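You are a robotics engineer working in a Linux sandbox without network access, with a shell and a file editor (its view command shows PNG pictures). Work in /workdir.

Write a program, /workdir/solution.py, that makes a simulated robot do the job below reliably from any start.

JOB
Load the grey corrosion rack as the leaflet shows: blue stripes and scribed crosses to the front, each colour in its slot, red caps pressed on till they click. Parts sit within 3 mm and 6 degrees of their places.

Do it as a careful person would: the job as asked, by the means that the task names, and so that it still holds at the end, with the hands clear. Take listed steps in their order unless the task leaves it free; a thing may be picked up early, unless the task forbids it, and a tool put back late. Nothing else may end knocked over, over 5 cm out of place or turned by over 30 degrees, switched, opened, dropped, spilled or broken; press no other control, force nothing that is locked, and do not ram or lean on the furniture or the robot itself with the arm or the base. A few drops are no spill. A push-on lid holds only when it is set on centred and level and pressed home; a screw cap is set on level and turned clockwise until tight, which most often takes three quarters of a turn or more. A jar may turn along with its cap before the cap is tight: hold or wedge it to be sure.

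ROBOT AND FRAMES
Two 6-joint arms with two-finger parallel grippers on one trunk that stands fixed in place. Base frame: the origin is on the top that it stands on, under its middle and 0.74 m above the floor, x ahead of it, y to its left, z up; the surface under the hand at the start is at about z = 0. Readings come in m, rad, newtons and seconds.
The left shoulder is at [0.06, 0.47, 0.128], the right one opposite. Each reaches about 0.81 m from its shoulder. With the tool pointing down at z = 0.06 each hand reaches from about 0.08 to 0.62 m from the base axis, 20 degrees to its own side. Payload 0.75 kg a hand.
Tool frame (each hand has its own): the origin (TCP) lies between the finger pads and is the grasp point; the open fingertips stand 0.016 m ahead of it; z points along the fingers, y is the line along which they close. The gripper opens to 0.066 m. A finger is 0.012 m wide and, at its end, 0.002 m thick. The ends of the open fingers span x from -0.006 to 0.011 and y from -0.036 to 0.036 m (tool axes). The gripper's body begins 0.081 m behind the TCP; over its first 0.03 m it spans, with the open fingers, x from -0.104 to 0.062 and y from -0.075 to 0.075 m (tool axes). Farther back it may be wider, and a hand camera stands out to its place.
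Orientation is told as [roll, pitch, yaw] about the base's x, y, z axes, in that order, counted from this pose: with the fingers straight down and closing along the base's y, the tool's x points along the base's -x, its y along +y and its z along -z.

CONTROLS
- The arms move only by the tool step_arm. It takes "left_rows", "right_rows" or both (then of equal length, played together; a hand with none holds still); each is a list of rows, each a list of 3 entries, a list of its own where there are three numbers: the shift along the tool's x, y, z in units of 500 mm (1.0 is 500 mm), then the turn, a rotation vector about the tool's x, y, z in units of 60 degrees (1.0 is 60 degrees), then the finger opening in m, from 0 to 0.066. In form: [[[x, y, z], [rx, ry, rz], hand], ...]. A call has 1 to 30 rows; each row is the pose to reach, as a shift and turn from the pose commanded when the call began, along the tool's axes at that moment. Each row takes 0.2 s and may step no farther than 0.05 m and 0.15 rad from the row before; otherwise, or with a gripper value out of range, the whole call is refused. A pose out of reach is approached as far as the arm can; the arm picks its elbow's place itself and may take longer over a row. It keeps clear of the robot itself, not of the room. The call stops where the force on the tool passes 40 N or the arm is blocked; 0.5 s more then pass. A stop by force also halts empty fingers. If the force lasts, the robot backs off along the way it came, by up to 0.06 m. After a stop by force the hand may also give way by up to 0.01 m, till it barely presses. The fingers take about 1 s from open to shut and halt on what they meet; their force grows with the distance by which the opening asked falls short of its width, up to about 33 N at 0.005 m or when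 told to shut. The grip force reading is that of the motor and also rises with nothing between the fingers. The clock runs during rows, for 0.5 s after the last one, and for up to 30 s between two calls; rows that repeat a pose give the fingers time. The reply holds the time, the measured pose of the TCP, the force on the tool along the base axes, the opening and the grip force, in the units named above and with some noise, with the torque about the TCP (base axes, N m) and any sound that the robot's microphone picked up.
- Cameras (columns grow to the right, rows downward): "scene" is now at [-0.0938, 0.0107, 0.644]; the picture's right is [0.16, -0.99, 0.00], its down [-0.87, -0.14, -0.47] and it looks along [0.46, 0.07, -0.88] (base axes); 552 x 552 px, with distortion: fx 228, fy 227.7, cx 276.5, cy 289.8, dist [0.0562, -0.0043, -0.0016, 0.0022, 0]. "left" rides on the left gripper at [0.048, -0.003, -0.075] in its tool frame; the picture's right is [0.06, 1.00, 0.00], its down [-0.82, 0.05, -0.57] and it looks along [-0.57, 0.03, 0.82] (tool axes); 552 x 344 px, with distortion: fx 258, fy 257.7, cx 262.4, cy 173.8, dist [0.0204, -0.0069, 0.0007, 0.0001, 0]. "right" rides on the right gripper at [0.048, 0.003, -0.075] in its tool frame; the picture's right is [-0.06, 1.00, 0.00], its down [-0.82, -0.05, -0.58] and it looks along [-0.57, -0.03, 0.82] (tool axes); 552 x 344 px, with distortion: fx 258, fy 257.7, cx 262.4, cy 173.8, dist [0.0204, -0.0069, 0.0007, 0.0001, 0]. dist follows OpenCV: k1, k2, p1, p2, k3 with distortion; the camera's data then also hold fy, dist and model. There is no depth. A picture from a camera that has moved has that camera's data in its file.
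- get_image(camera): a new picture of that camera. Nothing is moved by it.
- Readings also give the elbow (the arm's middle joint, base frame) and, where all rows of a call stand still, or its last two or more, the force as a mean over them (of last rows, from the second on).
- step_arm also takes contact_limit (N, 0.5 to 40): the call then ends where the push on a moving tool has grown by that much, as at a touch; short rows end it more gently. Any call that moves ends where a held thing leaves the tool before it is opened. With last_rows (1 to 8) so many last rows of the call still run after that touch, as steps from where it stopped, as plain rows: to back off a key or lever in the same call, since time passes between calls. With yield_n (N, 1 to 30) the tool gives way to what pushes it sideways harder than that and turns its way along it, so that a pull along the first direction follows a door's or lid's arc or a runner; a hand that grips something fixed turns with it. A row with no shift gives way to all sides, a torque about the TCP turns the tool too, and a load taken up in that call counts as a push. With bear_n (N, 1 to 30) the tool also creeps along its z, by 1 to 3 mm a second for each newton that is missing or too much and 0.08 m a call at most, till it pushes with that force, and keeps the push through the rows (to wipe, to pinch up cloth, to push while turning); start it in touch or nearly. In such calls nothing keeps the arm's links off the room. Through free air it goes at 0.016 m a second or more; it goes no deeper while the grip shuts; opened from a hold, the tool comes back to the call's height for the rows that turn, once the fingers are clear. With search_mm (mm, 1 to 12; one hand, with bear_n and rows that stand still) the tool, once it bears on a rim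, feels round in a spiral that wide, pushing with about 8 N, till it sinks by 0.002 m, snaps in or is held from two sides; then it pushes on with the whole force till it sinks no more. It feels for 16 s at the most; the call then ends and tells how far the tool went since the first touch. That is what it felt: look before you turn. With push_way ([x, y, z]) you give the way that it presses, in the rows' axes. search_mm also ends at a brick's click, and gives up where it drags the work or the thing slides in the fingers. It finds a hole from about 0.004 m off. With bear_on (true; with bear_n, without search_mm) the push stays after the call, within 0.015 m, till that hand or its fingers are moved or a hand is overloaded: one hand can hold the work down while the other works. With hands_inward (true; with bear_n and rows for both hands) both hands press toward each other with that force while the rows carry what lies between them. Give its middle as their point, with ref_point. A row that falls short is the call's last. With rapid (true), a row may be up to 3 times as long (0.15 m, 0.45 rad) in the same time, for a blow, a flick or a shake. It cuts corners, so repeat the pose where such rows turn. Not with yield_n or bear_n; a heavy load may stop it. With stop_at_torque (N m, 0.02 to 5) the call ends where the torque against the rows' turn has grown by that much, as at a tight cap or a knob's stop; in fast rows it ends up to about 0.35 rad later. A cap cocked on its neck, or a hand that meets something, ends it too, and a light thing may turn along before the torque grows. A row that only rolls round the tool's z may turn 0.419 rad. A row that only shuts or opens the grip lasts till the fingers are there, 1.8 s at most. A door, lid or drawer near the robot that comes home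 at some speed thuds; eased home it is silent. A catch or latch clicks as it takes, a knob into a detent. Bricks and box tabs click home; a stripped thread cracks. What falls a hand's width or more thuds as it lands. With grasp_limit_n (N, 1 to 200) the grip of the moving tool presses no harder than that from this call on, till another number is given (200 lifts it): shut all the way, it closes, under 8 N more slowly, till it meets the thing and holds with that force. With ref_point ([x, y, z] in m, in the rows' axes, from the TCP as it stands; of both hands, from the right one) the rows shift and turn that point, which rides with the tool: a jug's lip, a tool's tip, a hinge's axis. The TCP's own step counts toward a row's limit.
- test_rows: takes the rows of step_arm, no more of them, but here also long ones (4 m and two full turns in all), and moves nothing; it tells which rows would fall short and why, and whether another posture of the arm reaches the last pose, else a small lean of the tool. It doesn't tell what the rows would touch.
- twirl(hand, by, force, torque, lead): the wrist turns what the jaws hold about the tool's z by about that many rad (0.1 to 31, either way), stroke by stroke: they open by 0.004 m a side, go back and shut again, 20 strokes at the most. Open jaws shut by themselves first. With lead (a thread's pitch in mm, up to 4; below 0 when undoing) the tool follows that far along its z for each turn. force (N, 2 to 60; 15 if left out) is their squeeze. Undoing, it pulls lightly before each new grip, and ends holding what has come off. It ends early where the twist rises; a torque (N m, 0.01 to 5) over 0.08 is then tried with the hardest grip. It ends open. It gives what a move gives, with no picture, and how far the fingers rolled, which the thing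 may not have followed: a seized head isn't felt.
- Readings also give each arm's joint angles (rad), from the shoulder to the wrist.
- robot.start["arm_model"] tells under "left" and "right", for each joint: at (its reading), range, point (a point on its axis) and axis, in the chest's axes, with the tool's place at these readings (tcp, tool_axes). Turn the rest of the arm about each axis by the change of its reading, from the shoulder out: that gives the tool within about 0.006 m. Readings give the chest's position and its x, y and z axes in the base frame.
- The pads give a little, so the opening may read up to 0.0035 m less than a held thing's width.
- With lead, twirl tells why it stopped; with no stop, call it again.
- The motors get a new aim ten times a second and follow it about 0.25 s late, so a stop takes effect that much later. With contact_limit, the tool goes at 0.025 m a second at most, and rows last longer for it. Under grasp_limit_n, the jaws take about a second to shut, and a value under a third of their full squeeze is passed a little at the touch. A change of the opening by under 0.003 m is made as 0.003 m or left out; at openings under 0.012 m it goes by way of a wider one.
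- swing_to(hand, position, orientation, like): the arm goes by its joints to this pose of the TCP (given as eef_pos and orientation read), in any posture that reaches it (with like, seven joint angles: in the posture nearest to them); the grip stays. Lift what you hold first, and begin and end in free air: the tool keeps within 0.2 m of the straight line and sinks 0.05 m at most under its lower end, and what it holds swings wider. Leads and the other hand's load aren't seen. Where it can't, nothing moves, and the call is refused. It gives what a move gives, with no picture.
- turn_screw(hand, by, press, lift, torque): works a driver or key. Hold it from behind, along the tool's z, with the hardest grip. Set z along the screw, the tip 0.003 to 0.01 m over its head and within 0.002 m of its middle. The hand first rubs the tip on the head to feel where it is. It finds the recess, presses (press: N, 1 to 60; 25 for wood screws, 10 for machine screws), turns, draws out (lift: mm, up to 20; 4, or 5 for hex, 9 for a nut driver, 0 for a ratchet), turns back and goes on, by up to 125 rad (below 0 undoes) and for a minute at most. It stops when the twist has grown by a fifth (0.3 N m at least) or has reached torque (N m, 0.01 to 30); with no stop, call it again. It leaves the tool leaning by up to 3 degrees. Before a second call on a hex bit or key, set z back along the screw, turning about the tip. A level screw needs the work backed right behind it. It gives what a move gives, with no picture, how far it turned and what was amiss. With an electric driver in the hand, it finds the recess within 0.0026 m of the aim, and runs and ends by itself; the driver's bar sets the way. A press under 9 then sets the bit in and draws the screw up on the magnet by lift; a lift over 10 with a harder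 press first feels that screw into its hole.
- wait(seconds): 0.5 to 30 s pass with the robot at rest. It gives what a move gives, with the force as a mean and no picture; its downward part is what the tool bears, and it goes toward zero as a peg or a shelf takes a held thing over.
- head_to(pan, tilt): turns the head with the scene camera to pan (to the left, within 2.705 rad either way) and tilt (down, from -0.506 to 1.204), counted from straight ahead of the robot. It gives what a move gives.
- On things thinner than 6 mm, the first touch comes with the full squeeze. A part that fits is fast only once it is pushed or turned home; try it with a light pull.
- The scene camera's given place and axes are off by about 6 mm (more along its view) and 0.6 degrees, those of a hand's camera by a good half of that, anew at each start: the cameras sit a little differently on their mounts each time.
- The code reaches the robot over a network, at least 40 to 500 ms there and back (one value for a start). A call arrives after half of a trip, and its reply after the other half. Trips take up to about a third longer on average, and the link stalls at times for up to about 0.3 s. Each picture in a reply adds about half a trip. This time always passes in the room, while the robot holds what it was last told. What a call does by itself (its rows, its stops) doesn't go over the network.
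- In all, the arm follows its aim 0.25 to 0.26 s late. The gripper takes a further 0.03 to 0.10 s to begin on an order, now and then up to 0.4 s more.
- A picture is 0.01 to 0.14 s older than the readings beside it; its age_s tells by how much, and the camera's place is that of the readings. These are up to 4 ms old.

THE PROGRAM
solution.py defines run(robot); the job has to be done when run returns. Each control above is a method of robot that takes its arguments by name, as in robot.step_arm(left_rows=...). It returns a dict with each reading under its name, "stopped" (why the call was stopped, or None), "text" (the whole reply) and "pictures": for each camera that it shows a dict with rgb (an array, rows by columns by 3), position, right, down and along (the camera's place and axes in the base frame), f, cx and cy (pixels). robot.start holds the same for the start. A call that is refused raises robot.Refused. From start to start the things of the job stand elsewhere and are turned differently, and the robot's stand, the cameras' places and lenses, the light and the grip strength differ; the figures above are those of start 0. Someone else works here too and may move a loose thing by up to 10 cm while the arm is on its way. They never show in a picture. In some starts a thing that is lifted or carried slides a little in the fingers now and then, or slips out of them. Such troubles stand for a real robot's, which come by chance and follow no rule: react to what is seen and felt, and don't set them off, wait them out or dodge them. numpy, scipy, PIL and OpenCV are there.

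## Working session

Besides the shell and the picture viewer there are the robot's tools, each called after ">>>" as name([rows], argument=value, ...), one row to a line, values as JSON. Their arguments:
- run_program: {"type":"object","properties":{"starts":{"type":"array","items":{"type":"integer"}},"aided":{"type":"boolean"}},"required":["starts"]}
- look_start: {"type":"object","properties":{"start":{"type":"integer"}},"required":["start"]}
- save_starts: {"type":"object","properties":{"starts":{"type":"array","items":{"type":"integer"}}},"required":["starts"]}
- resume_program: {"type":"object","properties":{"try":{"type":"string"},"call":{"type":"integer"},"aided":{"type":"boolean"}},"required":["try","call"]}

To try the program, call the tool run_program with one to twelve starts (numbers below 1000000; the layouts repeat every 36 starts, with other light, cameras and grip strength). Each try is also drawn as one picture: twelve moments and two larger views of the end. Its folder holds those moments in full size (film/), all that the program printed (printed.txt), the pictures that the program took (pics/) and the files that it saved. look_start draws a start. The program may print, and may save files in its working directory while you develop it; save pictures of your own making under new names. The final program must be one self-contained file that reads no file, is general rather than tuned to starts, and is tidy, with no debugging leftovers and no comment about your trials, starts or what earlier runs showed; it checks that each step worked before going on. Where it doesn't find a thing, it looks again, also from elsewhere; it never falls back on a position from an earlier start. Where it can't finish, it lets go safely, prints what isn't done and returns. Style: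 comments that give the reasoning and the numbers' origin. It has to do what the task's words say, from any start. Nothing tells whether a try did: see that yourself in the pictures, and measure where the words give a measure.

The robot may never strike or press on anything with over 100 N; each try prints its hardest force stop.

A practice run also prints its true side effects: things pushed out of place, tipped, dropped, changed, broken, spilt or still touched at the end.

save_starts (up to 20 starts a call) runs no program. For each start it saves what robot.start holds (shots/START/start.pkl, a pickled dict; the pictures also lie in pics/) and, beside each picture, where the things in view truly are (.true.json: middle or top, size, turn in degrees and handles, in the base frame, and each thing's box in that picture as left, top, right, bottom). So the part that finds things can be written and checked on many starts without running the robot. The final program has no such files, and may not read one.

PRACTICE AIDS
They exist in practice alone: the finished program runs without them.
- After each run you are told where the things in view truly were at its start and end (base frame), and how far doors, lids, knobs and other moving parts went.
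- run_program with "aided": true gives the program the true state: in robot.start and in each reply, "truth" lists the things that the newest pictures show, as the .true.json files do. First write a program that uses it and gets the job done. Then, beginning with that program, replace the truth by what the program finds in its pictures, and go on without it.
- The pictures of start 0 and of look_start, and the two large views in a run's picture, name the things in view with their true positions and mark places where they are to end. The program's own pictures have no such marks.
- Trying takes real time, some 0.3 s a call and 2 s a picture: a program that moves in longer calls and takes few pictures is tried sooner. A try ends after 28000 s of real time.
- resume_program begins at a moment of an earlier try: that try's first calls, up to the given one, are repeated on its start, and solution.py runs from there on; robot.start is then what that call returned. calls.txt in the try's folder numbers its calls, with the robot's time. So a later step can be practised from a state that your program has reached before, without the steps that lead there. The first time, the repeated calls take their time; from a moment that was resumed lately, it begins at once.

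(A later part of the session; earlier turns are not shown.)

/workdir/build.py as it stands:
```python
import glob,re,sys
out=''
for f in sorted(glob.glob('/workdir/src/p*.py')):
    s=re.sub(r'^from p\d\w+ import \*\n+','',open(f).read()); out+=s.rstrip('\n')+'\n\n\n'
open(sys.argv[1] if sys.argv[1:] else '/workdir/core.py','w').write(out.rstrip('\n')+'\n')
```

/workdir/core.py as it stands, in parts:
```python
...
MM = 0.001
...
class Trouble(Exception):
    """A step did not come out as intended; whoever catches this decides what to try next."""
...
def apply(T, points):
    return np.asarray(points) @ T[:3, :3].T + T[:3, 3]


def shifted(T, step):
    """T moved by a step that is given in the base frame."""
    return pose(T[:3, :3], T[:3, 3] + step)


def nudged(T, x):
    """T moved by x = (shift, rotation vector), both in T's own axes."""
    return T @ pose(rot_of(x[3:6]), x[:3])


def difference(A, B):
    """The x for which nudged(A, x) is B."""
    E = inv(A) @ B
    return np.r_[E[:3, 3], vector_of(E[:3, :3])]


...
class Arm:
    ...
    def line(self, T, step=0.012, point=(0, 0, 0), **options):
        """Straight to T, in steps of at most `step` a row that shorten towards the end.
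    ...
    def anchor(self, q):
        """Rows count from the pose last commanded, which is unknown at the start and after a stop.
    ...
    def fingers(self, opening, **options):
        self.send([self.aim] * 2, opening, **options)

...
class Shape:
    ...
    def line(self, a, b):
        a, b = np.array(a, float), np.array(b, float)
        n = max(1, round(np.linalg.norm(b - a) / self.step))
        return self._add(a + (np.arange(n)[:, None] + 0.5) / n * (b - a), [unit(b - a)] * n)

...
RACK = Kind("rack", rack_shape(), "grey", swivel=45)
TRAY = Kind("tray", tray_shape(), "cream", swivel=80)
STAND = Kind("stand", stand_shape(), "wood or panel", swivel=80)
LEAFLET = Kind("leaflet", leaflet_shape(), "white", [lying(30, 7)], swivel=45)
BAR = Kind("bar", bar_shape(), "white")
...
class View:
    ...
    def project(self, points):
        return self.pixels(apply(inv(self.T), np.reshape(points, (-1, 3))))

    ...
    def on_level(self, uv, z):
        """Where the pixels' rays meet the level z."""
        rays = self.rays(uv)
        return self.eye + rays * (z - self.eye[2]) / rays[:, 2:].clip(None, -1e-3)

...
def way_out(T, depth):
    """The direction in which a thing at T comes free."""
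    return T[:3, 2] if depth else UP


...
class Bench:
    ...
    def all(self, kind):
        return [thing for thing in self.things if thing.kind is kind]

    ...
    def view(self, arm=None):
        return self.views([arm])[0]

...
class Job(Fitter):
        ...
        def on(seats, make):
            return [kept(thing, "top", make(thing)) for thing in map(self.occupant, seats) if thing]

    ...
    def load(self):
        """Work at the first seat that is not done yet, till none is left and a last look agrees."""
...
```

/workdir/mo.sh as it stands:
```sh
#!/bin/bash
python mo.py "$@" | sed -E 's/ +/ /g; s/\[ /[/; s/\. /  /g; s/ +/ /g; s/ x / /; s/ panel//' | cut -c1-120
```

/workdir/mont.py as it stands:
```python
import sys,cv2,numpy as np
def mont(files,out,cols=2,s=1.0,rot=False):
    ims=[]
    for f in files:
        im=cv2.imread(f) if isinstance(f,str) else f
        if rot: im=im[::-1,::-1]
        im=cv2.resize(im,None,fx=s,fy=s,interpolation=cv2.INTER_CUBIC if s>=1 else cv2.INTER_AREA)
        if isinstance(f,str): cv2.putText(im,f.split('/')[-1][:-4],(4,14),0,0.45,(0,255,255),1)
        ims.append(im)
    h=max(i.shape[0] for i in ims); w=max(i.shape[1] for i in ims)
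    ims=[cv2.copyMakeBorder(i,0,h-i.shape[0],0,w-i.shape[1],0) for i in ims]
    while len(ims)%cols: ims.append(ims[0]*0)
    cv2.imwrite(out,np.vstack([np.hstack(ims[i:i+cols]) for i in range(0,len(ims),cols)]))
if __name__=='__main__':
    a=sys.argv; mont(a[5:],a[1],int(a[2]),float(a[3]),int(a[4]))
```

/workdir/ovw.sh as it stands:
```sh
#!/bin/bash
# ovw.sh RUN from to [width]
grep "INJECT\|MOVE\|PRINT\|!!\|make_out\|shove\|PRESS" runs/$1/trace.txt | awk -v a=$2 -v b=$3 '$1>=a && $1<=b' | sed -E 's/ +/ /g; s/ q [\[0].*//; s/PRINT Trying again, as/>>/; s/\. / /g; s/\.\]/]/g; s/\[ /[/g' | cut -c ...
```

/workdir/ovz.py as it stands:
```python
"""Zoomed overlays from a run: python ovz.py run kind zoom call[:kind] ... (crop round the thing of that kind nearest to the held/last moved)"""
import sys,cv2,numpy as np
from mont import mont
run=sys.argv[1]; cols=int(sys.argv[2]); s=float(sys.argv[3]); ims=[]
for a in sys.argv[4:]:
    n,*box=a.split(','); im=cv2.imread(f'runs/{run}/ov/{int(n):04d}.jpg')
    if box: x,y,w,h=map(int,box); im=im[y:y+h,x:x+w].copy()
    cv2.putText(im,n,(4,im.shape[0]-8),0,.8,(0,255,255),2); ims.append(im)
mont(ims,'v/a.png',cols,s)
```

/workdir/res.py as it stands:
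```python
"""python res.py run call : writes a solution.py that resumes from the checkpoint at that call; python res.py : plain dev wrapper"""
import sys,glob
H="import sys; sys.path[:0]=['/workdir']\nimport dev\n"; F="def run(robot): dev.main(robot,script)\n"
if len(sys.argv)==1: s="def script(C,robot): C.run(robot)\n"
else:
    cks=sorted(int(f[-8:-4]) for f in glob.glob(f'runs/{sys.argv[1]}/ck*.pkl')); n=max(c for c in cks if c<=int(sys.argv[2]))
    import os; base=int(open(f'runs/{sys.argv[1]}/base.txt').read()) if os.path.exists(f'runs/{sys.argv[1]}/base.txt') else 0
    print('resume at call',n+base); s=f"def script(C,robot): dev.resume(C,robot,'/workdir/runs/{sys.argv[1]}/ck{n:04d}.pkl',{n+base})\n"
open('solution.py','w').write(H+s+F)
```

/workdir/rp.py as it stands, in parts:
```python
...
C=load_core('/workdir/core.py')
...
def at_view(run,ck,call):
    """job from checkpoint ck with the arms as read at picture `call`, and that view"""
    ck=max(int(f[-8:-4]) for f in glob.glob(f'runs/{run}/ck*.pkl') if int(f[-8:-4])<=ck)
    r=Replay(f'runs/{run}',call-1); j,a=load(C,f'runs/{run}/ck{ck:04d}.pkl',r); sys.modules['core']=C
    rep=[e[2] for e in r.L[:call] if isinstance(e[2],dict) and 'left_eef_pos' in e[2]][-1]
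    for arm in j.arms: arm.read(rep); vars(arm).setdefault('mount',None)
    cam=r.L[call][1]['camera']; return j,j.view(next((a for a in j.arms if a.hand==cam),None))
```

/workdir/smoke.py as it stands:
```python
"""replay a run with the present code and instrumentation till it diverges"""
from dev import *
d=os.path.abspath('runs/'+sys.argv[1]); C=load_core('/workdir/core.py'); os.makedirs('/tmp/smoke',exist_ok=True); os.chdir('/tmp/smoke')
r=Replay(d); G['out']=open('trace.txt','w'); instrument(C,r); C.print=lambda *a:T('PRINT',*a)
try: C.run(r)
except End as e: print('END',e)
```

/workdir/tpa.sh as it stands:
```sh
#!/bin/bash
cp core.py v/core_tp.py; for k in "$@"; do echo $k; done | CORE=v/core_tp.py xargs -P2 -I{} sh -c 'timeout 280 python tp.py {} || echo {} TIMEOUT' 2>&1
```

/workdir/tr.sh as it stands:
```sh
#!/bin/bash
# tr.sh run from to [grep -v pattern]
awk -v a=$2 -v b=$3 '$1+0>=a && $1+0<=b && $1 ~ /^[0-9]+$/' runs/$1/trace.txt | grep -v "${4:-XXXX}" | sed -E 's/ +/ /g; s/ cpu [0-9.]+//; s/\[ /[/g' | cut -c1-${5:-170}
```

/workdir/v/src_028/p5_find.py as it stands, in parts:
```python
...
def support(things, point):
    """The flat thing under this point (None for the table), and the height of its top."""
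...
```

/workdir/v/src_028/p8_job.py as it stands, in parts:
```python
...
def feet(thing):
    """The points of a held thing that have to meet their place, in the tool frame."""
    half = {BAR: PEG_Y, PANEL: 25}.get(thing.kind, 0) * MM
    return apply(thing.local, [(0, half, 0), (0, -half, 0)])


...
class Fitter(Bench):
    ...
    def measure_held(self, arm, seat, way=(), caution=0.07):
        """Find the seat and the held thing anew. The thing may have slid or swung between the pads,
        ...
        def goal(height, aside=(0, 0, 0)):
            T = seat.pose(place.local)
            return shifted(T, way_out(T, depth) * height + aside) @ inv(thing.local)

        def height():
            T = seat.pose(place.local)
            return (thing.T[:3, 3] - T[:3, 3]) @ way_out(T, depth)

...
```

View /workdir/v/a.png

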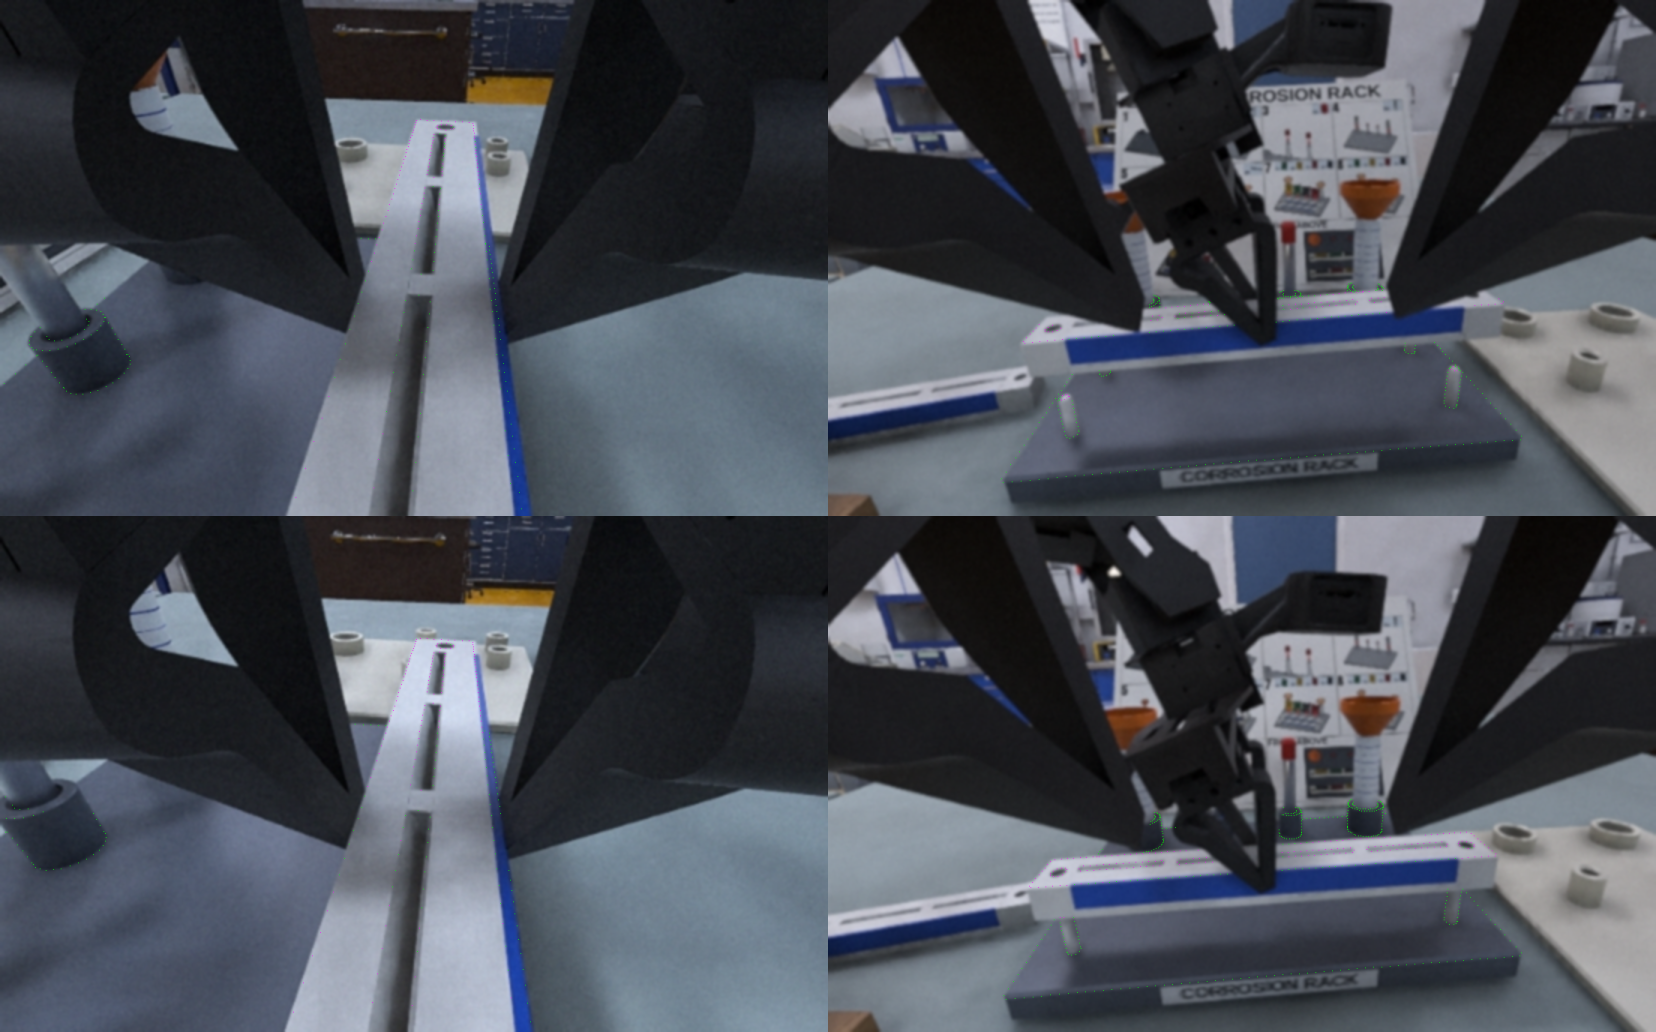

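```bash
cd /workdir && python pa.py <<'E'
@@ 8
            return (thing.T[:3, 3] - T[:3, 3]) @ way_out(T, depth)
====
            return max((apply(arm.T, feet(thing)) - T[:3, 3]) @ way_out(T, depth))
@@ 8
            if height() < entered and abs(arm.gap - gap) < 1.5 * MM:
                if probe > 0:
                    arm.line(goal(0, aside), 5 * MM, middle)
====
            if on_pegs:
                # One end may have gone down alone while the bar swung between the pads.
                self.measure_held(arm, seat)
            if height() < entered and abs(arm.gap - gap) < 1.5 * MM:
                if probe > 0:
                    arm.line(goal(0, aside), 5 * MM, middle)
@@ 8
                if height() < max(3 * MM, 0.25 * depth, depth - 14 * MM) and (
====
                if on_pegs or height() < max(3 * MM, 0.25 * depth, depth - 14 * MM) and (
@@ 8
            arm.line(shifted(arm.T, back * (depth + 10 * MM - min(height(), depth))), 5 * MM)
        raise Trouble(f"the {thing} does not go into its seat")
====
            if on_pegs:
                self.unpeg(arm, goal(depth + 10 * MM))
            else:
                arm.line(shifted(arm.T, back * (depth + 10 * MM - min(height(), depth))), 5 * MM)
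        raise Trouble(f"the {thing} does not go into its seat")

    def unpeg(self, arm, level):
        """Lift a bar off its pegs and level it meanwhile. A tilted bar binds on its peg and would
        lift the rack, so one that does not follow is to be let go."""
        for T in (nudged(arm.T, difference(arm.T, level) / 2), level):
            arm.line(T, 4 * MM)
            if arm.T[2, 3] < T[2, 3] - 6.5 * MM:
                arm.stops = CAUGHT
                raise Trouble("the bar binds on a peg")
@@ 8
        planned = goal(0)
====
        planned, on_pegs = goal(0), thing.kind is BAR and depth
@@ 2
WIDE_OPEN = 0.066
====
WIDE_OPEN = 0.066
CAUGHT = 2              # a held thing that stops the arm so often is caught, and must not be dragged on
@@ 9
        stopped = not all(arm.anchored for arm in self.arms)
        for arm in self.arms:
            if not arm.anchored:
                arm.anchor(arm.q)
            if arm.held:
                # A thing that stops the arm more than once is caught, and must not be dragged on.
                arm.fingers(arm.grasp.opening if arm.stops > 1 else 0.0)
                if arm.stops > 1 or arm.gap < arm.grasp.grip.width * MM / 4:
====
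        stopped = self.anchor_arms()
        for arm in self.arms:
            if arm.held:
                arm.fingers(arm.grasp.opening if arm.stops >= CAUGHT else 0.0)
                if arm.stops >= CAUGHT or arm.gap < arm.grasp.grip.width * MM / 4:
@@ 9
                    if not arm.anchored:
                        arm.anchor(arm.q)
                    if arm.held:
====
                    self.anchor_arms()
                    if arm.held:
@@ 7
    def travel(self, arm, goal):
====
    def anchor_arms(self):
        """A stop of either arm changes the commanded poses of both. Returns whether there was one."""
        stopped = not all(arm.anchored for arm in self.arms)
        for arm in self.arms * stopped:
            arm.anchor(arm.q)
        return stopped

    def travel(self, arm, goal):
E
sed -n '/def insert/,/def let_go/p' src/p8_job.py
```

```text
    def insert(self, arm, seat, place):
        """Lower the held thing into the seat. Whether it went in shows in how far it sank."""
        thing, depth = arm.held, place.depth

        def goal(height, aside=(0, 0, 0)):
            T = seat.pose(place.local)
            return shifted(T, way_out(T, depth) * height + aside) @ inv(thing.local)

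        def height():
            T = seat.pose(place.local)
            return max((apply(arm.T, feet(thing)) - T[:3, 3]) @ way_out(T, depth))

        planned, on_pegs = goal(0), thing.kind is BAR and depth
        tolerance = {FUNNEL: 1.2, CAP: 0.5}.get(thing.kind, 0.7) * MM if depth else 2 * MM
        # Aiming 9 mm into the mouth presses with about 10 N if the thing sits on the rim instead.
        probe = max(depth - 9 * MM, -2 * MM)
        entered = depth - 3.8 * MM if depth else 3 * MM
        back = way_out(seat.pose(place.local), depth)
        pushed = [back * step for step in np.arange(depth, 10 * MM, -18 * MM)]
        asides = [(0, 0), (0, 0), (0, 1), (0, -1), (1, 0), (-1, 0)]
        for attempt, aside in enumerate(np.c_[asides, np.zeros(len(asides))] * 1.3 * MM):
            self.measure_held(arm, seat, caution=0.02 if attempt % 2 else 0.07)
            if exceeds(difference(planned, goal(0)), 8, 7):
                raise Trouble(f"the {thing} has slid in the fingers")
            middle, gap = feet(thing).mean(0), arm.gap
            entry = thing.kind is PANEL and depth and self.slot_entry(arm, goal(depth, aside) @ thing.local)
            above, *dips = entry or [goal(depth + 5.5 * MM, aside)]
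            if arm.settle(above, feet(thing), tolerance, 2.5 * MM):
                for T in dips + [goal(probe, aside)]:
                    arm.line(T, 3 * MM, middle)
            if on_pegs:
                # One end may have gone down alone while the bar swung between the pads.
                self.measure_held(arm, seat)
            if height() < entered and abs(arm.gap - gap) < 1.5 * MM:
                if probe > 0:
                    arm.line(goal(0, aside), 5 * MM, middle)
                # A thing that binds when it is well in slides home as it is let go. One that sat
                # on the rim may have been pushed up between the pads instead of going in.
                if on_pegs or height() < max(3 * MM, 0.25 * depth, depth - 14 * MM) and (
                        not self.measure_held(arm, seat, pushed)
                        or not exceeds(difference(seat.pose(place.local), thing.T), 3.5, 10)):
                    return
            if on_pegs:
                self.unpeg(arm, goal(depth + 10 * MM))
            else:
                arm.line(shifted(arm.T, back * (depth + 10 * MM - min(height(), depth))), 5 * MM)
        raise Trouble(f"the {thing} does not go into its seat")

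    def unpeg(self, arm, level):
        """Lift a bar off its pegs and level it meanwhile. A tilted bar binds on its peg and would
        lift the rack, so one that does not follow is to be let go."""
        for T in (nudged(arm.T, difference(arm.T, level) / 2), level):
            arm.line(T, 4 * MM)
            if arm.T[2, 3] < T[2, 3] - 6.5 * MM:
                arm.stops = CAUGHT
                raise Trouble("the bar binds on a peg")

    def let_go(self, arm, seat, place):
```

```bash
cd /workdir && ./ovw.sh 028_start27 0 330 150 | head -40; ./tr.sh 028_start27 160 222 ' fit \|get_image\|wait\| line ' 150
```

```text
 76 137 MOVE right rod [336 -416 10] -> [429 -22 23] cost 0.2 (g0.1 pick 0.0 put 0.0) slant 15 cam low open 30 depth 26
 101 177 MOVE right rod [334 -367 10] -> [429 -92 23] cost 0.0 (g0.0 pick 0.0 put 0.0) slant 0 cam high open 30 depth 26
 125 212 MOVE right cap [337 -314 10] -> [429 -22 104] cost 1.4 (g0.9 pick 0.4 put 0.0) slant 15 cam low open 29 depth 12
 153 253 PRESS
 165 268 !! step_arm None snap
 167 271 >> no hand can bring a cap to its seat.
 181 300 make_out cap 0.77 [338.2 -243.4 20.2] [-0.26, 0.96, 0.0] cpu 5.9
 181 300 MOVE right cap [341 -253 20] -> [429 -92 104] cost 5.1 (g3.5 pick 1.4 put 0.2) slant 60 cam high open 29 depth 12
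 186 320 >> the cap lies otherwise than it seemed.
 186 320 >> no hand can bring a cap to its seat.
 200 363 make_out cap 0.78 [339.1 -241.8 17.5] [-0.26, 0.97, -0.0] cpu 5.9
 200 363 MOVE right cap [342 -251 18] -> [429 -92 104] cost 6.4 (g4.3 pick 1.6 put 0.4) slant 75 cam low open 29 depth 12
 205 383 >> the cap lies otherwise than it seemed.
 205 383 >> no hand can bring a cap to its seat.
 219 413 make_out cap 0.76 [338.8 -242.3 19 ] [-0.24, 0.96, -0.16] cpu 6.0
 222 423 MOVE right tube [495 -392 10] -> [430 55 23] cost 0.6 (g0.6 pick 0.0 put 0.1) slant 30 cam low open 42 depth 28
 248 464 MOVE right tube [496 -296 10] -> [428 -169 23] cost 0.0 (g0.0 pick 0.0 put 0.0) slant 0 cam high open 42 depth 28
 276 511 MOVE left funnel [88 -208 0] -> [431 55 85] cost 1.3 (g1.3 pick 0.1 put 0.0) slant 45 cam low open 66 depth 38
 305 554 MOVE right funnel [457 -521 0] -> [428 -169 84] cost 0.0 (g0.0 pick 0.0 put 0.0) slant 0 cam high open 66 depth 38
 165 268 !! step_arm None snap
 167 271 press cap -> None
 167 271 choose 
 167 271 PRINT Trying again, as no hand can bring a cap to its seat.
 167 271 RECOVER
 171 284 recognise cap 1.16 [346.9 -240.6 7.4] [-0. -1. -0.]
 171 284 recognise cap 0.00 [285.7 349.4 0. ] [0. 0. 1.]
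 173 290 fingers 66 -> 66.0
 181 300 recognise cap 1.04 [346.3 -246.6 7.4] [-0.3 1. -0. ]
 181 300 recognise cap 1.29 [337.9 -242.9 10. ] [-0. -0. 1.]
 181 300 recognise cap 1.16 [347.5 -253.8 7.4] [-0.3 1. 0. ]
 181 300 make_out cap 0.77 [338.2 -243.4 20.2] [-0.26, 0.96, 0.0]
 181 300 look_round cap -> 0.77
 181 300 track_down cap -> True
 181 300 relocate -> None
 181 300 choose 
 181 300 MOVE right cap [341. -253. 20.] -> [429. -92. 104.] cost 5.1 (g3.5 pick 1.4 put 0.2) slant 60 cam high open 29 depth 12 q [1. 0.4 1.8 -0.5 1.
 183 315 fingers 29 -> 29.1
 186 320 recognise cap 1.65 [341.6 -252.6 17.3] [-0.3 1. 0. ]
 186 320 recognise cap 0.47 [341.9 -253.7 0. ] [-0. 0. 1.]
 186 320 look_again cap -> True
 186 320 PRINT Trying again, as the cap lies otherwise than it seemed.
 186 320 RECOVER
 186 320 choose 
 186 320 PRINT Trying again, as no hand can bring a cap to its seat.
 186 320 RECOVER
 190 346 recognise cap 1.16 [348.1 -256.6 7.4] [-0.1 1. -0. ]
 192 352 fingers 66 -> 66.0
 200 363 recognise cap 1.15 [340.7 -228.8 7.4] [0.3 -0.9 -0. ]
 200 363 recognise cap 1.48 [341.3 -251.1 17.4] [-0.3 1. -0. ]
 200 363 recognise cap 1.14 [347.3 -253.5 7.4] [-0.2 1. 0. ]
 200 363 make_out cap 0.78 [339.1 -241.8 17.5] [-0.26, 0.97, -0.0]
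 200 363 look_round cap -> 0.78
 200 363 track_down cap -> True
 200 363 relocate -> None
 200 363 choose 
 200 363 MOVE right cap [342. -251. 18.] -> [429. -92. 104.] cost 6.4 (g4.3 pick 1.6 put 0.4) slant 75 cam low open 29 depth 12 q [0.9 0.3 1.9 -0.3 1.
 202 377 fingers 29 -> 29.1
 205 383 recognise cap 0.98 [343.3 -252. 7.4] [-0.3 1. 0. ]
 205 383 recognise cap 0.99 [343.4 -252. 7.4] [-0.3 1. 0. ]
 205 383 look_again cap -> True
 205 383 PRINT Trying again, as the cap lies otherwise than it seemed.
 205 383 RECOVER
 205 383 choose 
 205 383 PRINT Trying again, as no hand can bring a cap to its seat.
 205 383 RECOVER
 209 396 recognise cap 1.19 [347.9 -255.1 7.4] [-0.1 1. -0. ]
 211 402 fingers 66 -> 66.0
 219 413 recognise cap 1.10 [341.1 -229.1 7.4] [0.3 -0.9 0. ]
 219 413 recognise cap 1.25 [338.7 -242.9 10. ] [-0. -0. 1.]
 219 413 recognise cap 1.19 [347.2 -252.6 7.4] [-0.3 1. -0. ]
 219 413 make_out cap 0.76 [338.8 -242.3 19. ] [-0.24, 0.96, -0.16]
 219 413 look_round cap -> 0.76
 219 413 track_down cap -> True
 219 413 relocate -> None
 222 423 inspect tube -> True
 222 423 choose 
 222 423 MOVE right tube [495. -392. 10.] -> [430. 55. 23.] cost 0.6 (g0.6 pick 0.0 put 0.1) slant 30 cam low open 42 depth 28 q [0.2 0.1 2. 0. 0.5 -0
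```

```bash
cd /workdir && python ovz.py 028_start27 3 .5 149 150 175 178 181 186 205 171; ls runs/028_start27/ov | tr '\n' ' ' | cut -c250-520; cat src/p5_find.py | sed -n 1,150p
```

```text
pg 0113.jpg 0118.jpg 0119.jpg 0124.jpg 0125.jpg 0129.jpg 0136.jpg 0137.jpg 0146.jpg 0147.jpg 0152.jpg 0153.jpg 0156.jpg 0157.jpg 0171.jpg 0175.jpg 0178.jpg 0181.jpg 0186.jpg 0190.jpg 0194.jpg 0197.jpg 0200.jpg 0205.jpg 0209.jpg 0213.jpg 0216.jpg 0219.jpg 0222.jpg 0227.jp
from p4_vision import *


# ----------------------------------------------------------------------------------------------
# Finding things in one picture
# ----------------------------------------------------------------------------------------------

TABLE_LOW, TABLE_HIGH = np.array([0.0, -0.72]), np.array([0.8, 0.72])    # the part that is searched
ON_LEVEL = (0.02, 0.02, 0.3 * MM, 0.002, 0.002, 0.3)       # free to slide and turn, but resting


FLIPS = ((1, 1, 1), (1, -1, -1), (-1, -1, 1), (-1, 1, -1))    # half turns about a thing's own axes
VOTE_WEIGHT = 1.5


def on_table(points):
    return ((points[..., :2] > TABLE_LOW) & (points[..., :2] < TABLE_HIGH)).all(-1)


def support(things, point):
    """The flat thing under this point (None for the table), and the height of its top."""
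    for thing in things:
        top = {RACK: RACK_TOP, TRAY: TRAY_TOP}.get(thing.kind)
        if top and np.all(np.abs(apply(inv(thing.T), point)[:2]) < thing.shape.boxes[0][1, :2]):
            return thing, top * MM
    return None, 0.0


def group_of(thing, things):
    """The thing, with those that sit in it so snugly that their edges show its place too."""
    snug = {STAND: PANEL, RACK: BAR}.get(thing.kind)
    return [thing] + [t for t in things if t.carrier is thing and t.seat and t.kind is snug]


def blobs(view, mask, kind):
    """Middles of the patches in the mask that could be a thing of this kind, largest first."""
    joined = cv2.morphologyEx((mask & view.free).astype(np.uint8), cv2.MORPH_CLOSE, np.ones((3, 3)))
    _, _, stats, centres = cv2.connectedComponentsWithStats(joined)
    height = apply(kind.rests[0], kind.shape.middle)[2]
    sides = np.sort(np.ptp(kind.shape.corners, axis=0))
    found = []
    for area, uv in zip(stats[1:, cv2.CC_STAT_AREA], centres[1:]):
        point = view.on_level(uv, height)[0]
        scale = view.focal[0] / ((point - view.eye) @ view.T[:3, 2])
        if on_table(point) and 0.08 < area / (sides[1] * sides[2] * scale ** 2) < 5:
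            found.append((area, tuple(uv)))
    return [np.array(uv) for _, uv in sorted(found, reverse=True)]


def coverage(view, thing, others):
    """How much of the thing's outline in the picture is filled with its colour."""
    if thing.colour is None:
        return 0.5
    points = np.vstack([apply(thing.T, hull.mean(0) + share * (hull - hull.mean(0)))
                        for hull in thing.shape.hulls for share in (0.2, 0.45, 0.7)])
    shown = view.sees(view.project(points))
    for other in others + view.limbs:
        if other is not thing and other is not thing.carrier:
            back = inv(other.T)
            shown &= ~other.shape.hides(apply(back, points), apply(back, view.eye))
    return view.lookup(view.colours[thing.colour], view.project(points))[shown].sum() / (shown.sum() + 1)


def showing(view, thing, others):
    """1 if enough of the thing's edges are in plain view to judge by, else less."""
    edges = len(thing.shape.edges(apply(inv(thing.T), view.eye))[0])
    return min(1, len(view.edges_of(thing, others)[0]) / (0.3 * edges))


def plausibility(view, thing, others, sunk=False):
    """Less than 1 if little of the thing shows, or if it would be stuck in another. The models
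    have no holes, so a part that may have sunk into one is allowed a fifth of itself in there."""
    skin = apply(thing.T, thing.kind.skin)
    stuck = any((other.shape.distance(apply(inv(other.T), skin)) < -4 * MM - other.doubt / 2).mean() > 0.2 * sunk
                for other in others if other.carrier is not thing)
    return showing(view, thing, others) * (0.4 if stuck else 1)


def recognise(view, thing, things, uv, reach):
    """Try each way in which the thing can rest near this pixel; keep the best, return its score."""
    kind, group = thing.kind, group_of(thing, things)
    others = [t for t in things if t is not thing]
    step, results = 10 * DEG, []
    for rest in kind.rests:
        middle = apply(rest, kind.shape.middle)
        carrier, level = support(others, view.on_level(uv, middle[2] + 0.01)[0])
        if kind in (RACK, TRAY, STAND, LEAFLET):
            carrier, level = None, 0.0
        point = view.on_level(uv, middle[2] + level)[0]
        upright, trials = kind.turned and abs(rest[2, 2]) > 0.9, []
        for yaw in [0] if upright else np.arange(-kind.swivel * DEG, kind.swivel * DEG, step):
            thing.put(at(*point, yaw) @ at(*-middle) @ rest, carrier)
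            trials.append((search(view, group, others, reach), thing.T))
        scores = np.array([score for score, _ in trials])
        peaks = np.flatnonzero(maximum_filter(scores, 3, mode="wrap") == scores)
        for T in [trials[k][1] for k in peaks[np.argsort(-scores[peaks])[:4]]]:
            thing.put(T, carrier)
            search(view, group, others, reach / 3, [0] if upright else np.linspace(-step, step, 5) / 2)
            score = fit([view], group, others, at(*thing.middle), ON_LEVEL)[0] / 2
            score = (score + view.best_shift(group, others, 1)[0]) * plausibility(view, thing, others)
            # From afar, a standing funnel looks much like one that lies a little farther off.
            results.append((score * (1.15 if upright and kind is FUNNEL else 1), thing.T, carrier))
    score, T, carrier = max(results, key=lambda result: result[0])
    thing.put(T, carrier)
    return score


def discover(view, thing, things, tries=3):
    """Look for the thing at the largest patches of its colour, with all that could be taken for it
    blanked out. Returns a score, pose and carrier for each patch, the best first."""
    alike = {CAP: (FUNNEL, PANEL), BAR: (TRAY,), PANEL: (CAP, FUNNEL, STAND)}.get(thing.kind, ())
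    others = [t for t in things if t is not thing and t.carrier is not thing]
    known = [t for t in others if t.kind in (thing.kind, *alike)]
    # The leaflet has pictures of all parts. Only a funnel is tall enough to show in front of it.
    known += [Thing(LEAFLET, t.T @ at(z=0.07 * (thing.kind is FUNNEL))) for t in others if t.kind is LEAFLET]
    if thing.colour:
        mask = view.colours["bright" if thing.kind is BAR else thing.colour] > (0.3 if thing.kind is CAP else 0.5)
    else:
        mask = view.unexplained(others)
    mask &= ~view.covered_by(known + [Thing(MOUNTS, STANDING)], 2)
    view, results = view.without(known), []
    for uv in blobs(view, mask, thing.kind)[:tries]:
        score = recognise(view, thing, things, uv, max(0.6 * thing.shape.radius, 0.012))
        results.append((score, thing.T, thing.carrier))
    return sorted(results, key=lambda result: -result[0])


def votes(view, thing, others, points):
    """For each point: 1 if the picture speaks for the thing being there, -1 if against, else 0."""
    # Closing fills in a panel's cross. A colour that another thing accounts for tells nothing.
    size = int(4 * MM * view.focal[0] / np.linalg.norm(points.mean(0) - view.eye)) + 2
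    image = 2 * cv2.morphologyEx(view.colours[thing.colour], cv2.MORPH_CLOSE, np.ones((size, size))) - 1
    alike = view.covered_by([t for t in others if t.colour == thing.colour or t.kind is LEAFLET], 1)
    uv = view.project(points)
    found = view.lookup(np.where(alike, image.clip(None, 0), image), uv) * view.sees(uv)
    for other in others + view.limbs:
        behind = np.flatnonzero(view.lookup(view.covered_by([other]), uv) & (found != 0))
        back = inv(other.T)
        found[behind[other.shape.hides(apply(back, points[behind]), apply(back, view.eye))]] = 0
    return found


def outlined(view, kind, turns, middles, blur):
    """For many poses at once: how much of the outline lies on edges of the same direction."""
    points, tangents = kind.shape.edges(np.array([9.0, 0, 0]))
    every = slice(None, None, len(points) // 40 + 1)
    if kind.turned:
        side = np.cross(turns[:, :, 2], view.eye - middles)
        side /= np.linalg.norm(side, axis=1, keepdims=True)
        turns = np.stack([np.cross(side, turns[:, :, 2]), side, turns[:, :, 2]], 2)[ WARN:0@0.010] global loadsave.cpp:275 findDecoder imread_('runs/028_start27/ov/0149.jpg'): can't open/read file: check file path/integrity
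Traceback (most recent call last):
  File "/workdir/ovz.py", line 8, in <module>
    cv2.putText(im,n,(4,im.shape[0]-8),0,.8,(0,255,255),2); ims.append(im)
                        ^^^^^^^^
AttributeError: 'NoneType' object has no attribute 'shape'
```

View /workdir/v/a.png

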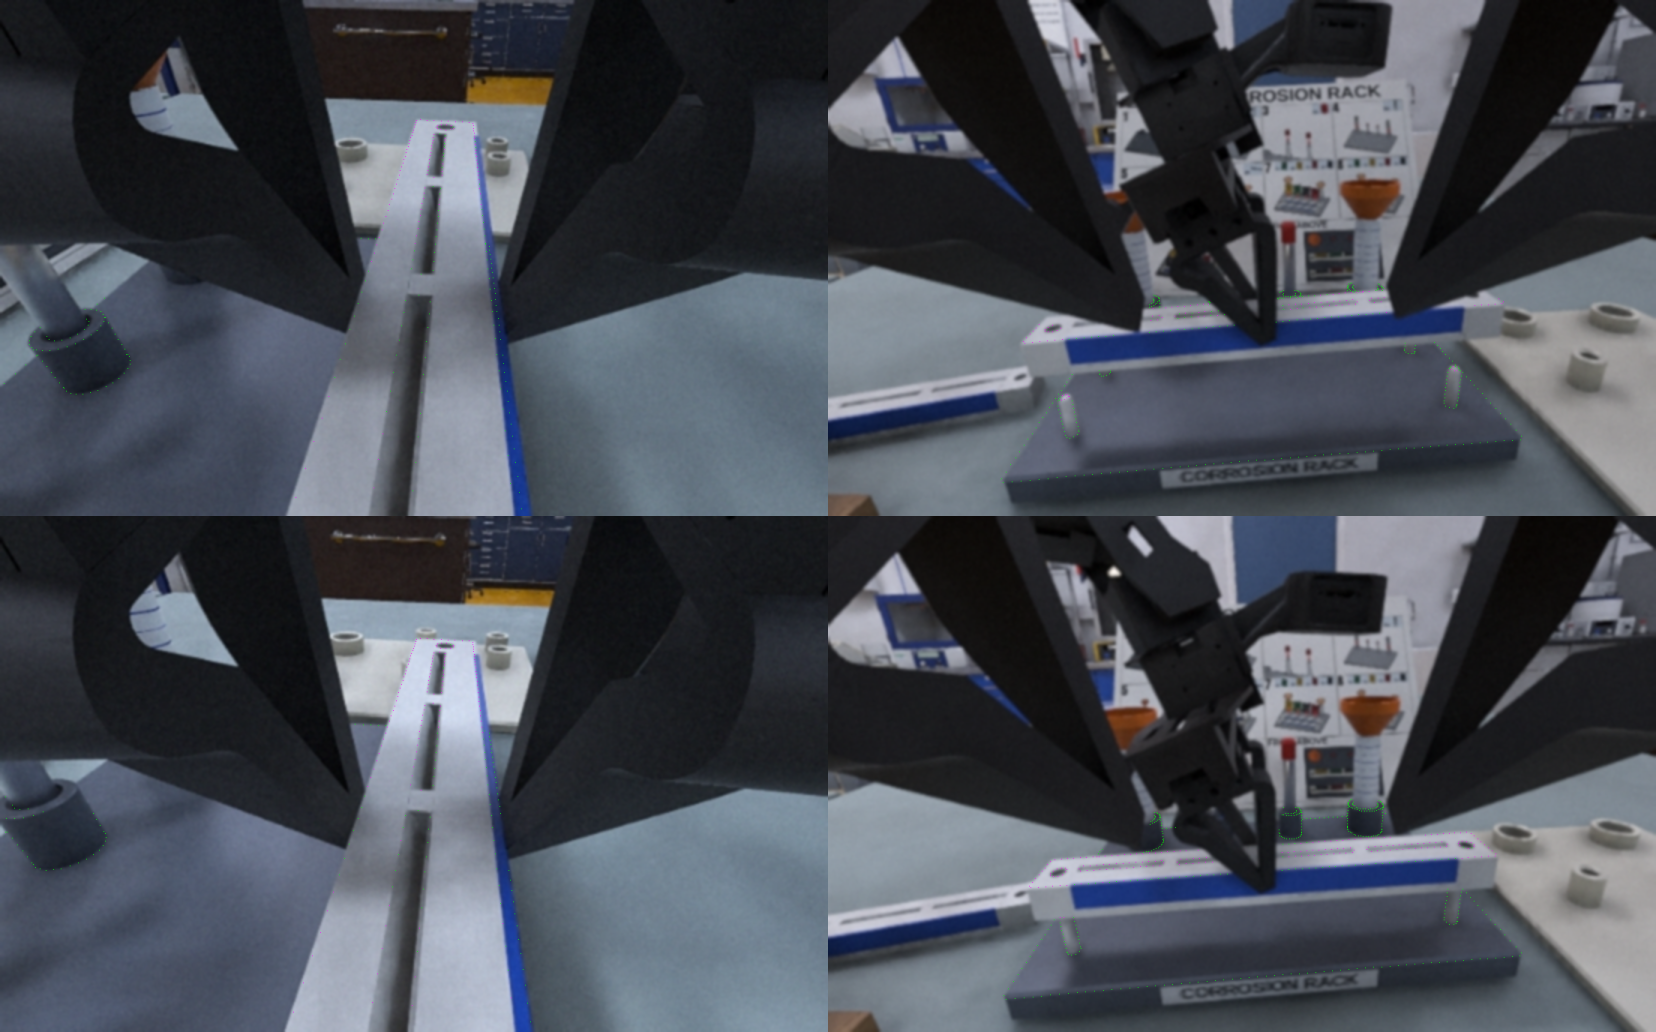

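```bash
cd /workdir && python ovz.py 028_start27 2 .6 175 181 186 205; ./tr.sh 028_start27 60 130 ' fit \|get_image\|wait\| line ' 150 | grep -i cap; cat start0/pics/*.json | head -0; python - <<'E'
import json,glob
for f in glob.glob('/workdir/shots/27/pics/*scene.true.json'):
    d=json.load(open(f)); d=d if isinstance(d,list) else d.get('things',d)
    for t in d:
        if any(w in t['name'] for w in ('cap','tray','rack')): print({k:v for k,v in t.items() if k!='box'})
E
```

```text
 67 114 recognise cap 1.24 [341.3 -250.6 17.4] [-0.2 1. -0. ]
 67 114 recognise cap 1.38 [330.4 -309.7 17.4] [0.8 -0.6 -0. ]
 67 114 recognise cap 1.24 [341.3 -250.6 17.4] [-0.2 1. -0. ]
 76 137 recognise cap 1.59 [337. -314.5 10. ] [-0. -0. 1.]
 105 183 recognise cap 1.32 [339. -226.7 7.4] [0.3 -0.9 0. ]
 125 212 MOVE right cap [337. -314. 10.] -> [429. -22. 104.] cost 1.4 (g0.9 pick 0.4 put 0.0) slant 15 cam low open 29 depth 12 q [0.5 -0. 2.4 -0.1 0.
 129 220 recognise cap 1.49 [337.4 -315.2 10. ] [-0. -0. 1.]
 129 220 recognise cap 1.49 [337.4 -315.2 10. ] [-0. -0. 1.]
 129 220 look_again cap -> True
{'name': 'masking cap', 'centre': [0.342, -0.242, 0.017], 'size': [0.015, 0.015, 0.02], 'yaw': -164.0, 'tilt': 90, 'foot_top_z': [0.009, 0.026]}
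```

View /workdir/v/a.png

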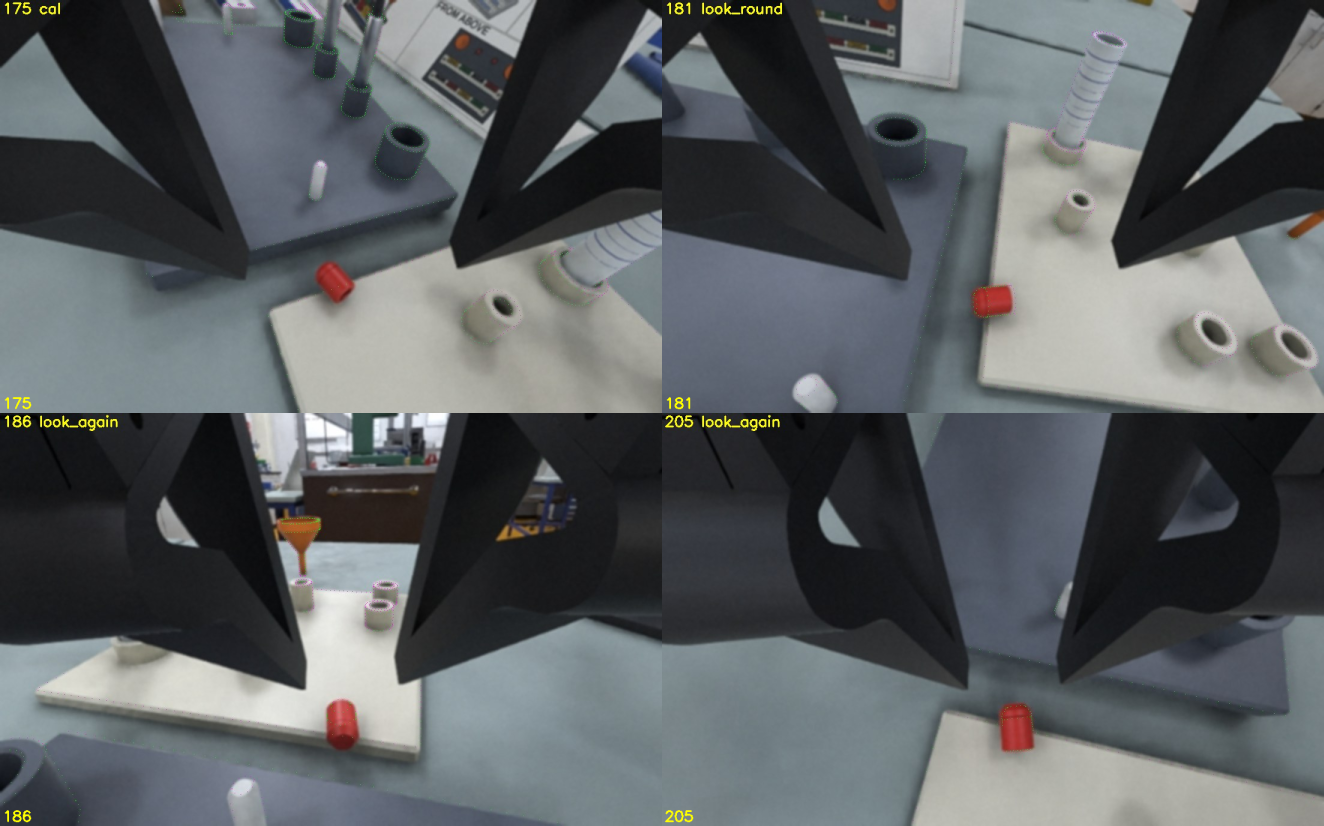

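```bash
cd /workdir && python pa.py <<'E'
@@ 5
    for rest in kind.rests:
        middle = apply(rest, kind.shape.middle)
        carrier, level = support(others, view.on_level(uv, middle[2] + 0.01)[0])
        if kind in (RACK, TRAY, STAND, LEAFLET):
            carrier, level = None, 0.0
        point = view.on_level(uv, middle[2] + level)[0]
====
    for rest, (carrier, level) in footings(view, kind, others, uv):
        middle = apply(rest, kind.shape.middle)
        point = view.on_level(uv, middle[2] + level)[0]
@@ 5
def recognise(view, thing, things, uv, reach):
====
def footings(view, kind, others, uv):
    """Each resting pose with each top that a thing at this pixel may have under it. Near the edge
    of the tray or the rack that may be the table as well."""
    around = 8 * MM * np.array([(0, 0, 0), (1, 0, 0), (-1, 0, 0), (0, 1, 0), (0, -1, 0)])
    for rest in kind.rests:
        points = view.on_level(uv, apply(rest, kind.shape.middle)[2] + 0.01) + around
        tops = [support([] if kind in (RACK, TRAY, STAND, LEAFLET) else others, point) for point in points]
        yield from product([rest], dict.fromkeys(tops))


def recognise(view, thing, things, uv, reach):
E
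cat > t27.py <<'E'
from rp import *
for ck,call in ((167,175),(167,178),(167,181),(181,186),(200,205),(101,105)):
    j,v=at_view('028_start27',ck,call)
    cap=[t for t in j.all(C.CAP) if not t.seat and (t.astray or t.middle[1]>-.28)][0]
    s=C.recognise(v,cap,j.things,v.project((.3415,-.242,.017))[0],.01)
    print(call,round(s,2),cap.middle*1e3,cap.T[:3,2].round(2).tolist(),cap.carrier)
E
python t27.py; sed -n 150,310p src/p5_find.py | grep -n "support(" ; ./mo.sh 2>&1 | tail -12
```

```text
175 1.36 [ 339.5 -241.7   17.4] [-0.28, 0.96, 0.0] tray
178 1.46 [ 338.7 -241.5   17.4] [-0.27, 0.96, -0.0] tray
181 1.44 [ 339.4 -242.    17.4] [-0.28, 0.96, 0.0] tray
186 1.64 [ 338.9 -243.    17.3] [-0.27, 0.96, 0.0] tray
205 1.44 [ 339.3 -242.3   17.4] [-0.27, 0.96, -0.0] tray
105 1.43 [ 338.9 -241.2   17.4] [-0.28, 0.96, -0.0] tray
98:    height = support(things, thing.middle)[1] + apply(rest, thing.shape.middle)[2]
64 5/21 tube 0.84->0.83 [441 -296 30.] [-0.07, 0.99, 0.15] moved 1 11s
65 5/21 funnel 0.74->0.73 [148 -337 38.] [0.0, -0.01, 1.0] moved 1 7s
66 5/21 bar 0.43->0.79 [463 217 16.] [0.82, -0.27, 0.5] moved 33 11s
67 5/21 bar 0.38->0.80 [457 198 15.] [0.82, -0.27, 0.5] moved 31 11s
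68 5/21 bar 0.45->0.82 [463 219 29.] [-0.72, 0.24, -0.65] moved 36 10s
69 5/21 black 0.49->0.88 [249 252 32.] [-0.78, -0.63, 0.0] x[0.0, 0.0, 1.0] moved 44 14s
70 5/21 yellow 0.93->0.90 [317 147 59.] [0.19, -0.54, 0.82] x[0.9, 0.3, -0.0] seat askew moved 0 10s
71 6/19 rod 0.84->0.52 [250 -93 22.] [0.02, 1.0, -0.07] moved 38 10s
72 6/19 rod 0.87->0.37 [272 -75 29.] [0.01, -1.0, 0.0] moved 0 10s
73 6/19 rod 0.69->0.25 [272 -71 29.] [0.01, -1.0, 0.0] moved 55 10s
74 6/19 rod 0.86->0.47 [243 -27 5.] [-0.01, 1.0, 0.01] moved 39 10s
75 6/19 rod 0.68->0.48 [251 -36 20.] [-0.01, 1.0, 0.01] moved 82 8s
```

```bash
cd /workdir && python build.py && python smoke.py 024_start12 2>&1 | tail -2; ./tpa.sh 0 2>&1 | tail -3; python res.py; cat solution.py
```

```text
END 79 wanted swing_to None
0 rR2 rR1 cR4 cR2 tL2 tR0 fL1 fR1 bL3 bL1 pL3 pL1 pL1 pL3 pL0 pL0 pL1 pL1 cpu 36
import sys; sys.path[:0]=['/workdir']
import dev
def script(C,robot): C.run(robot)
def run(robot): dev.main(robot,script)
```

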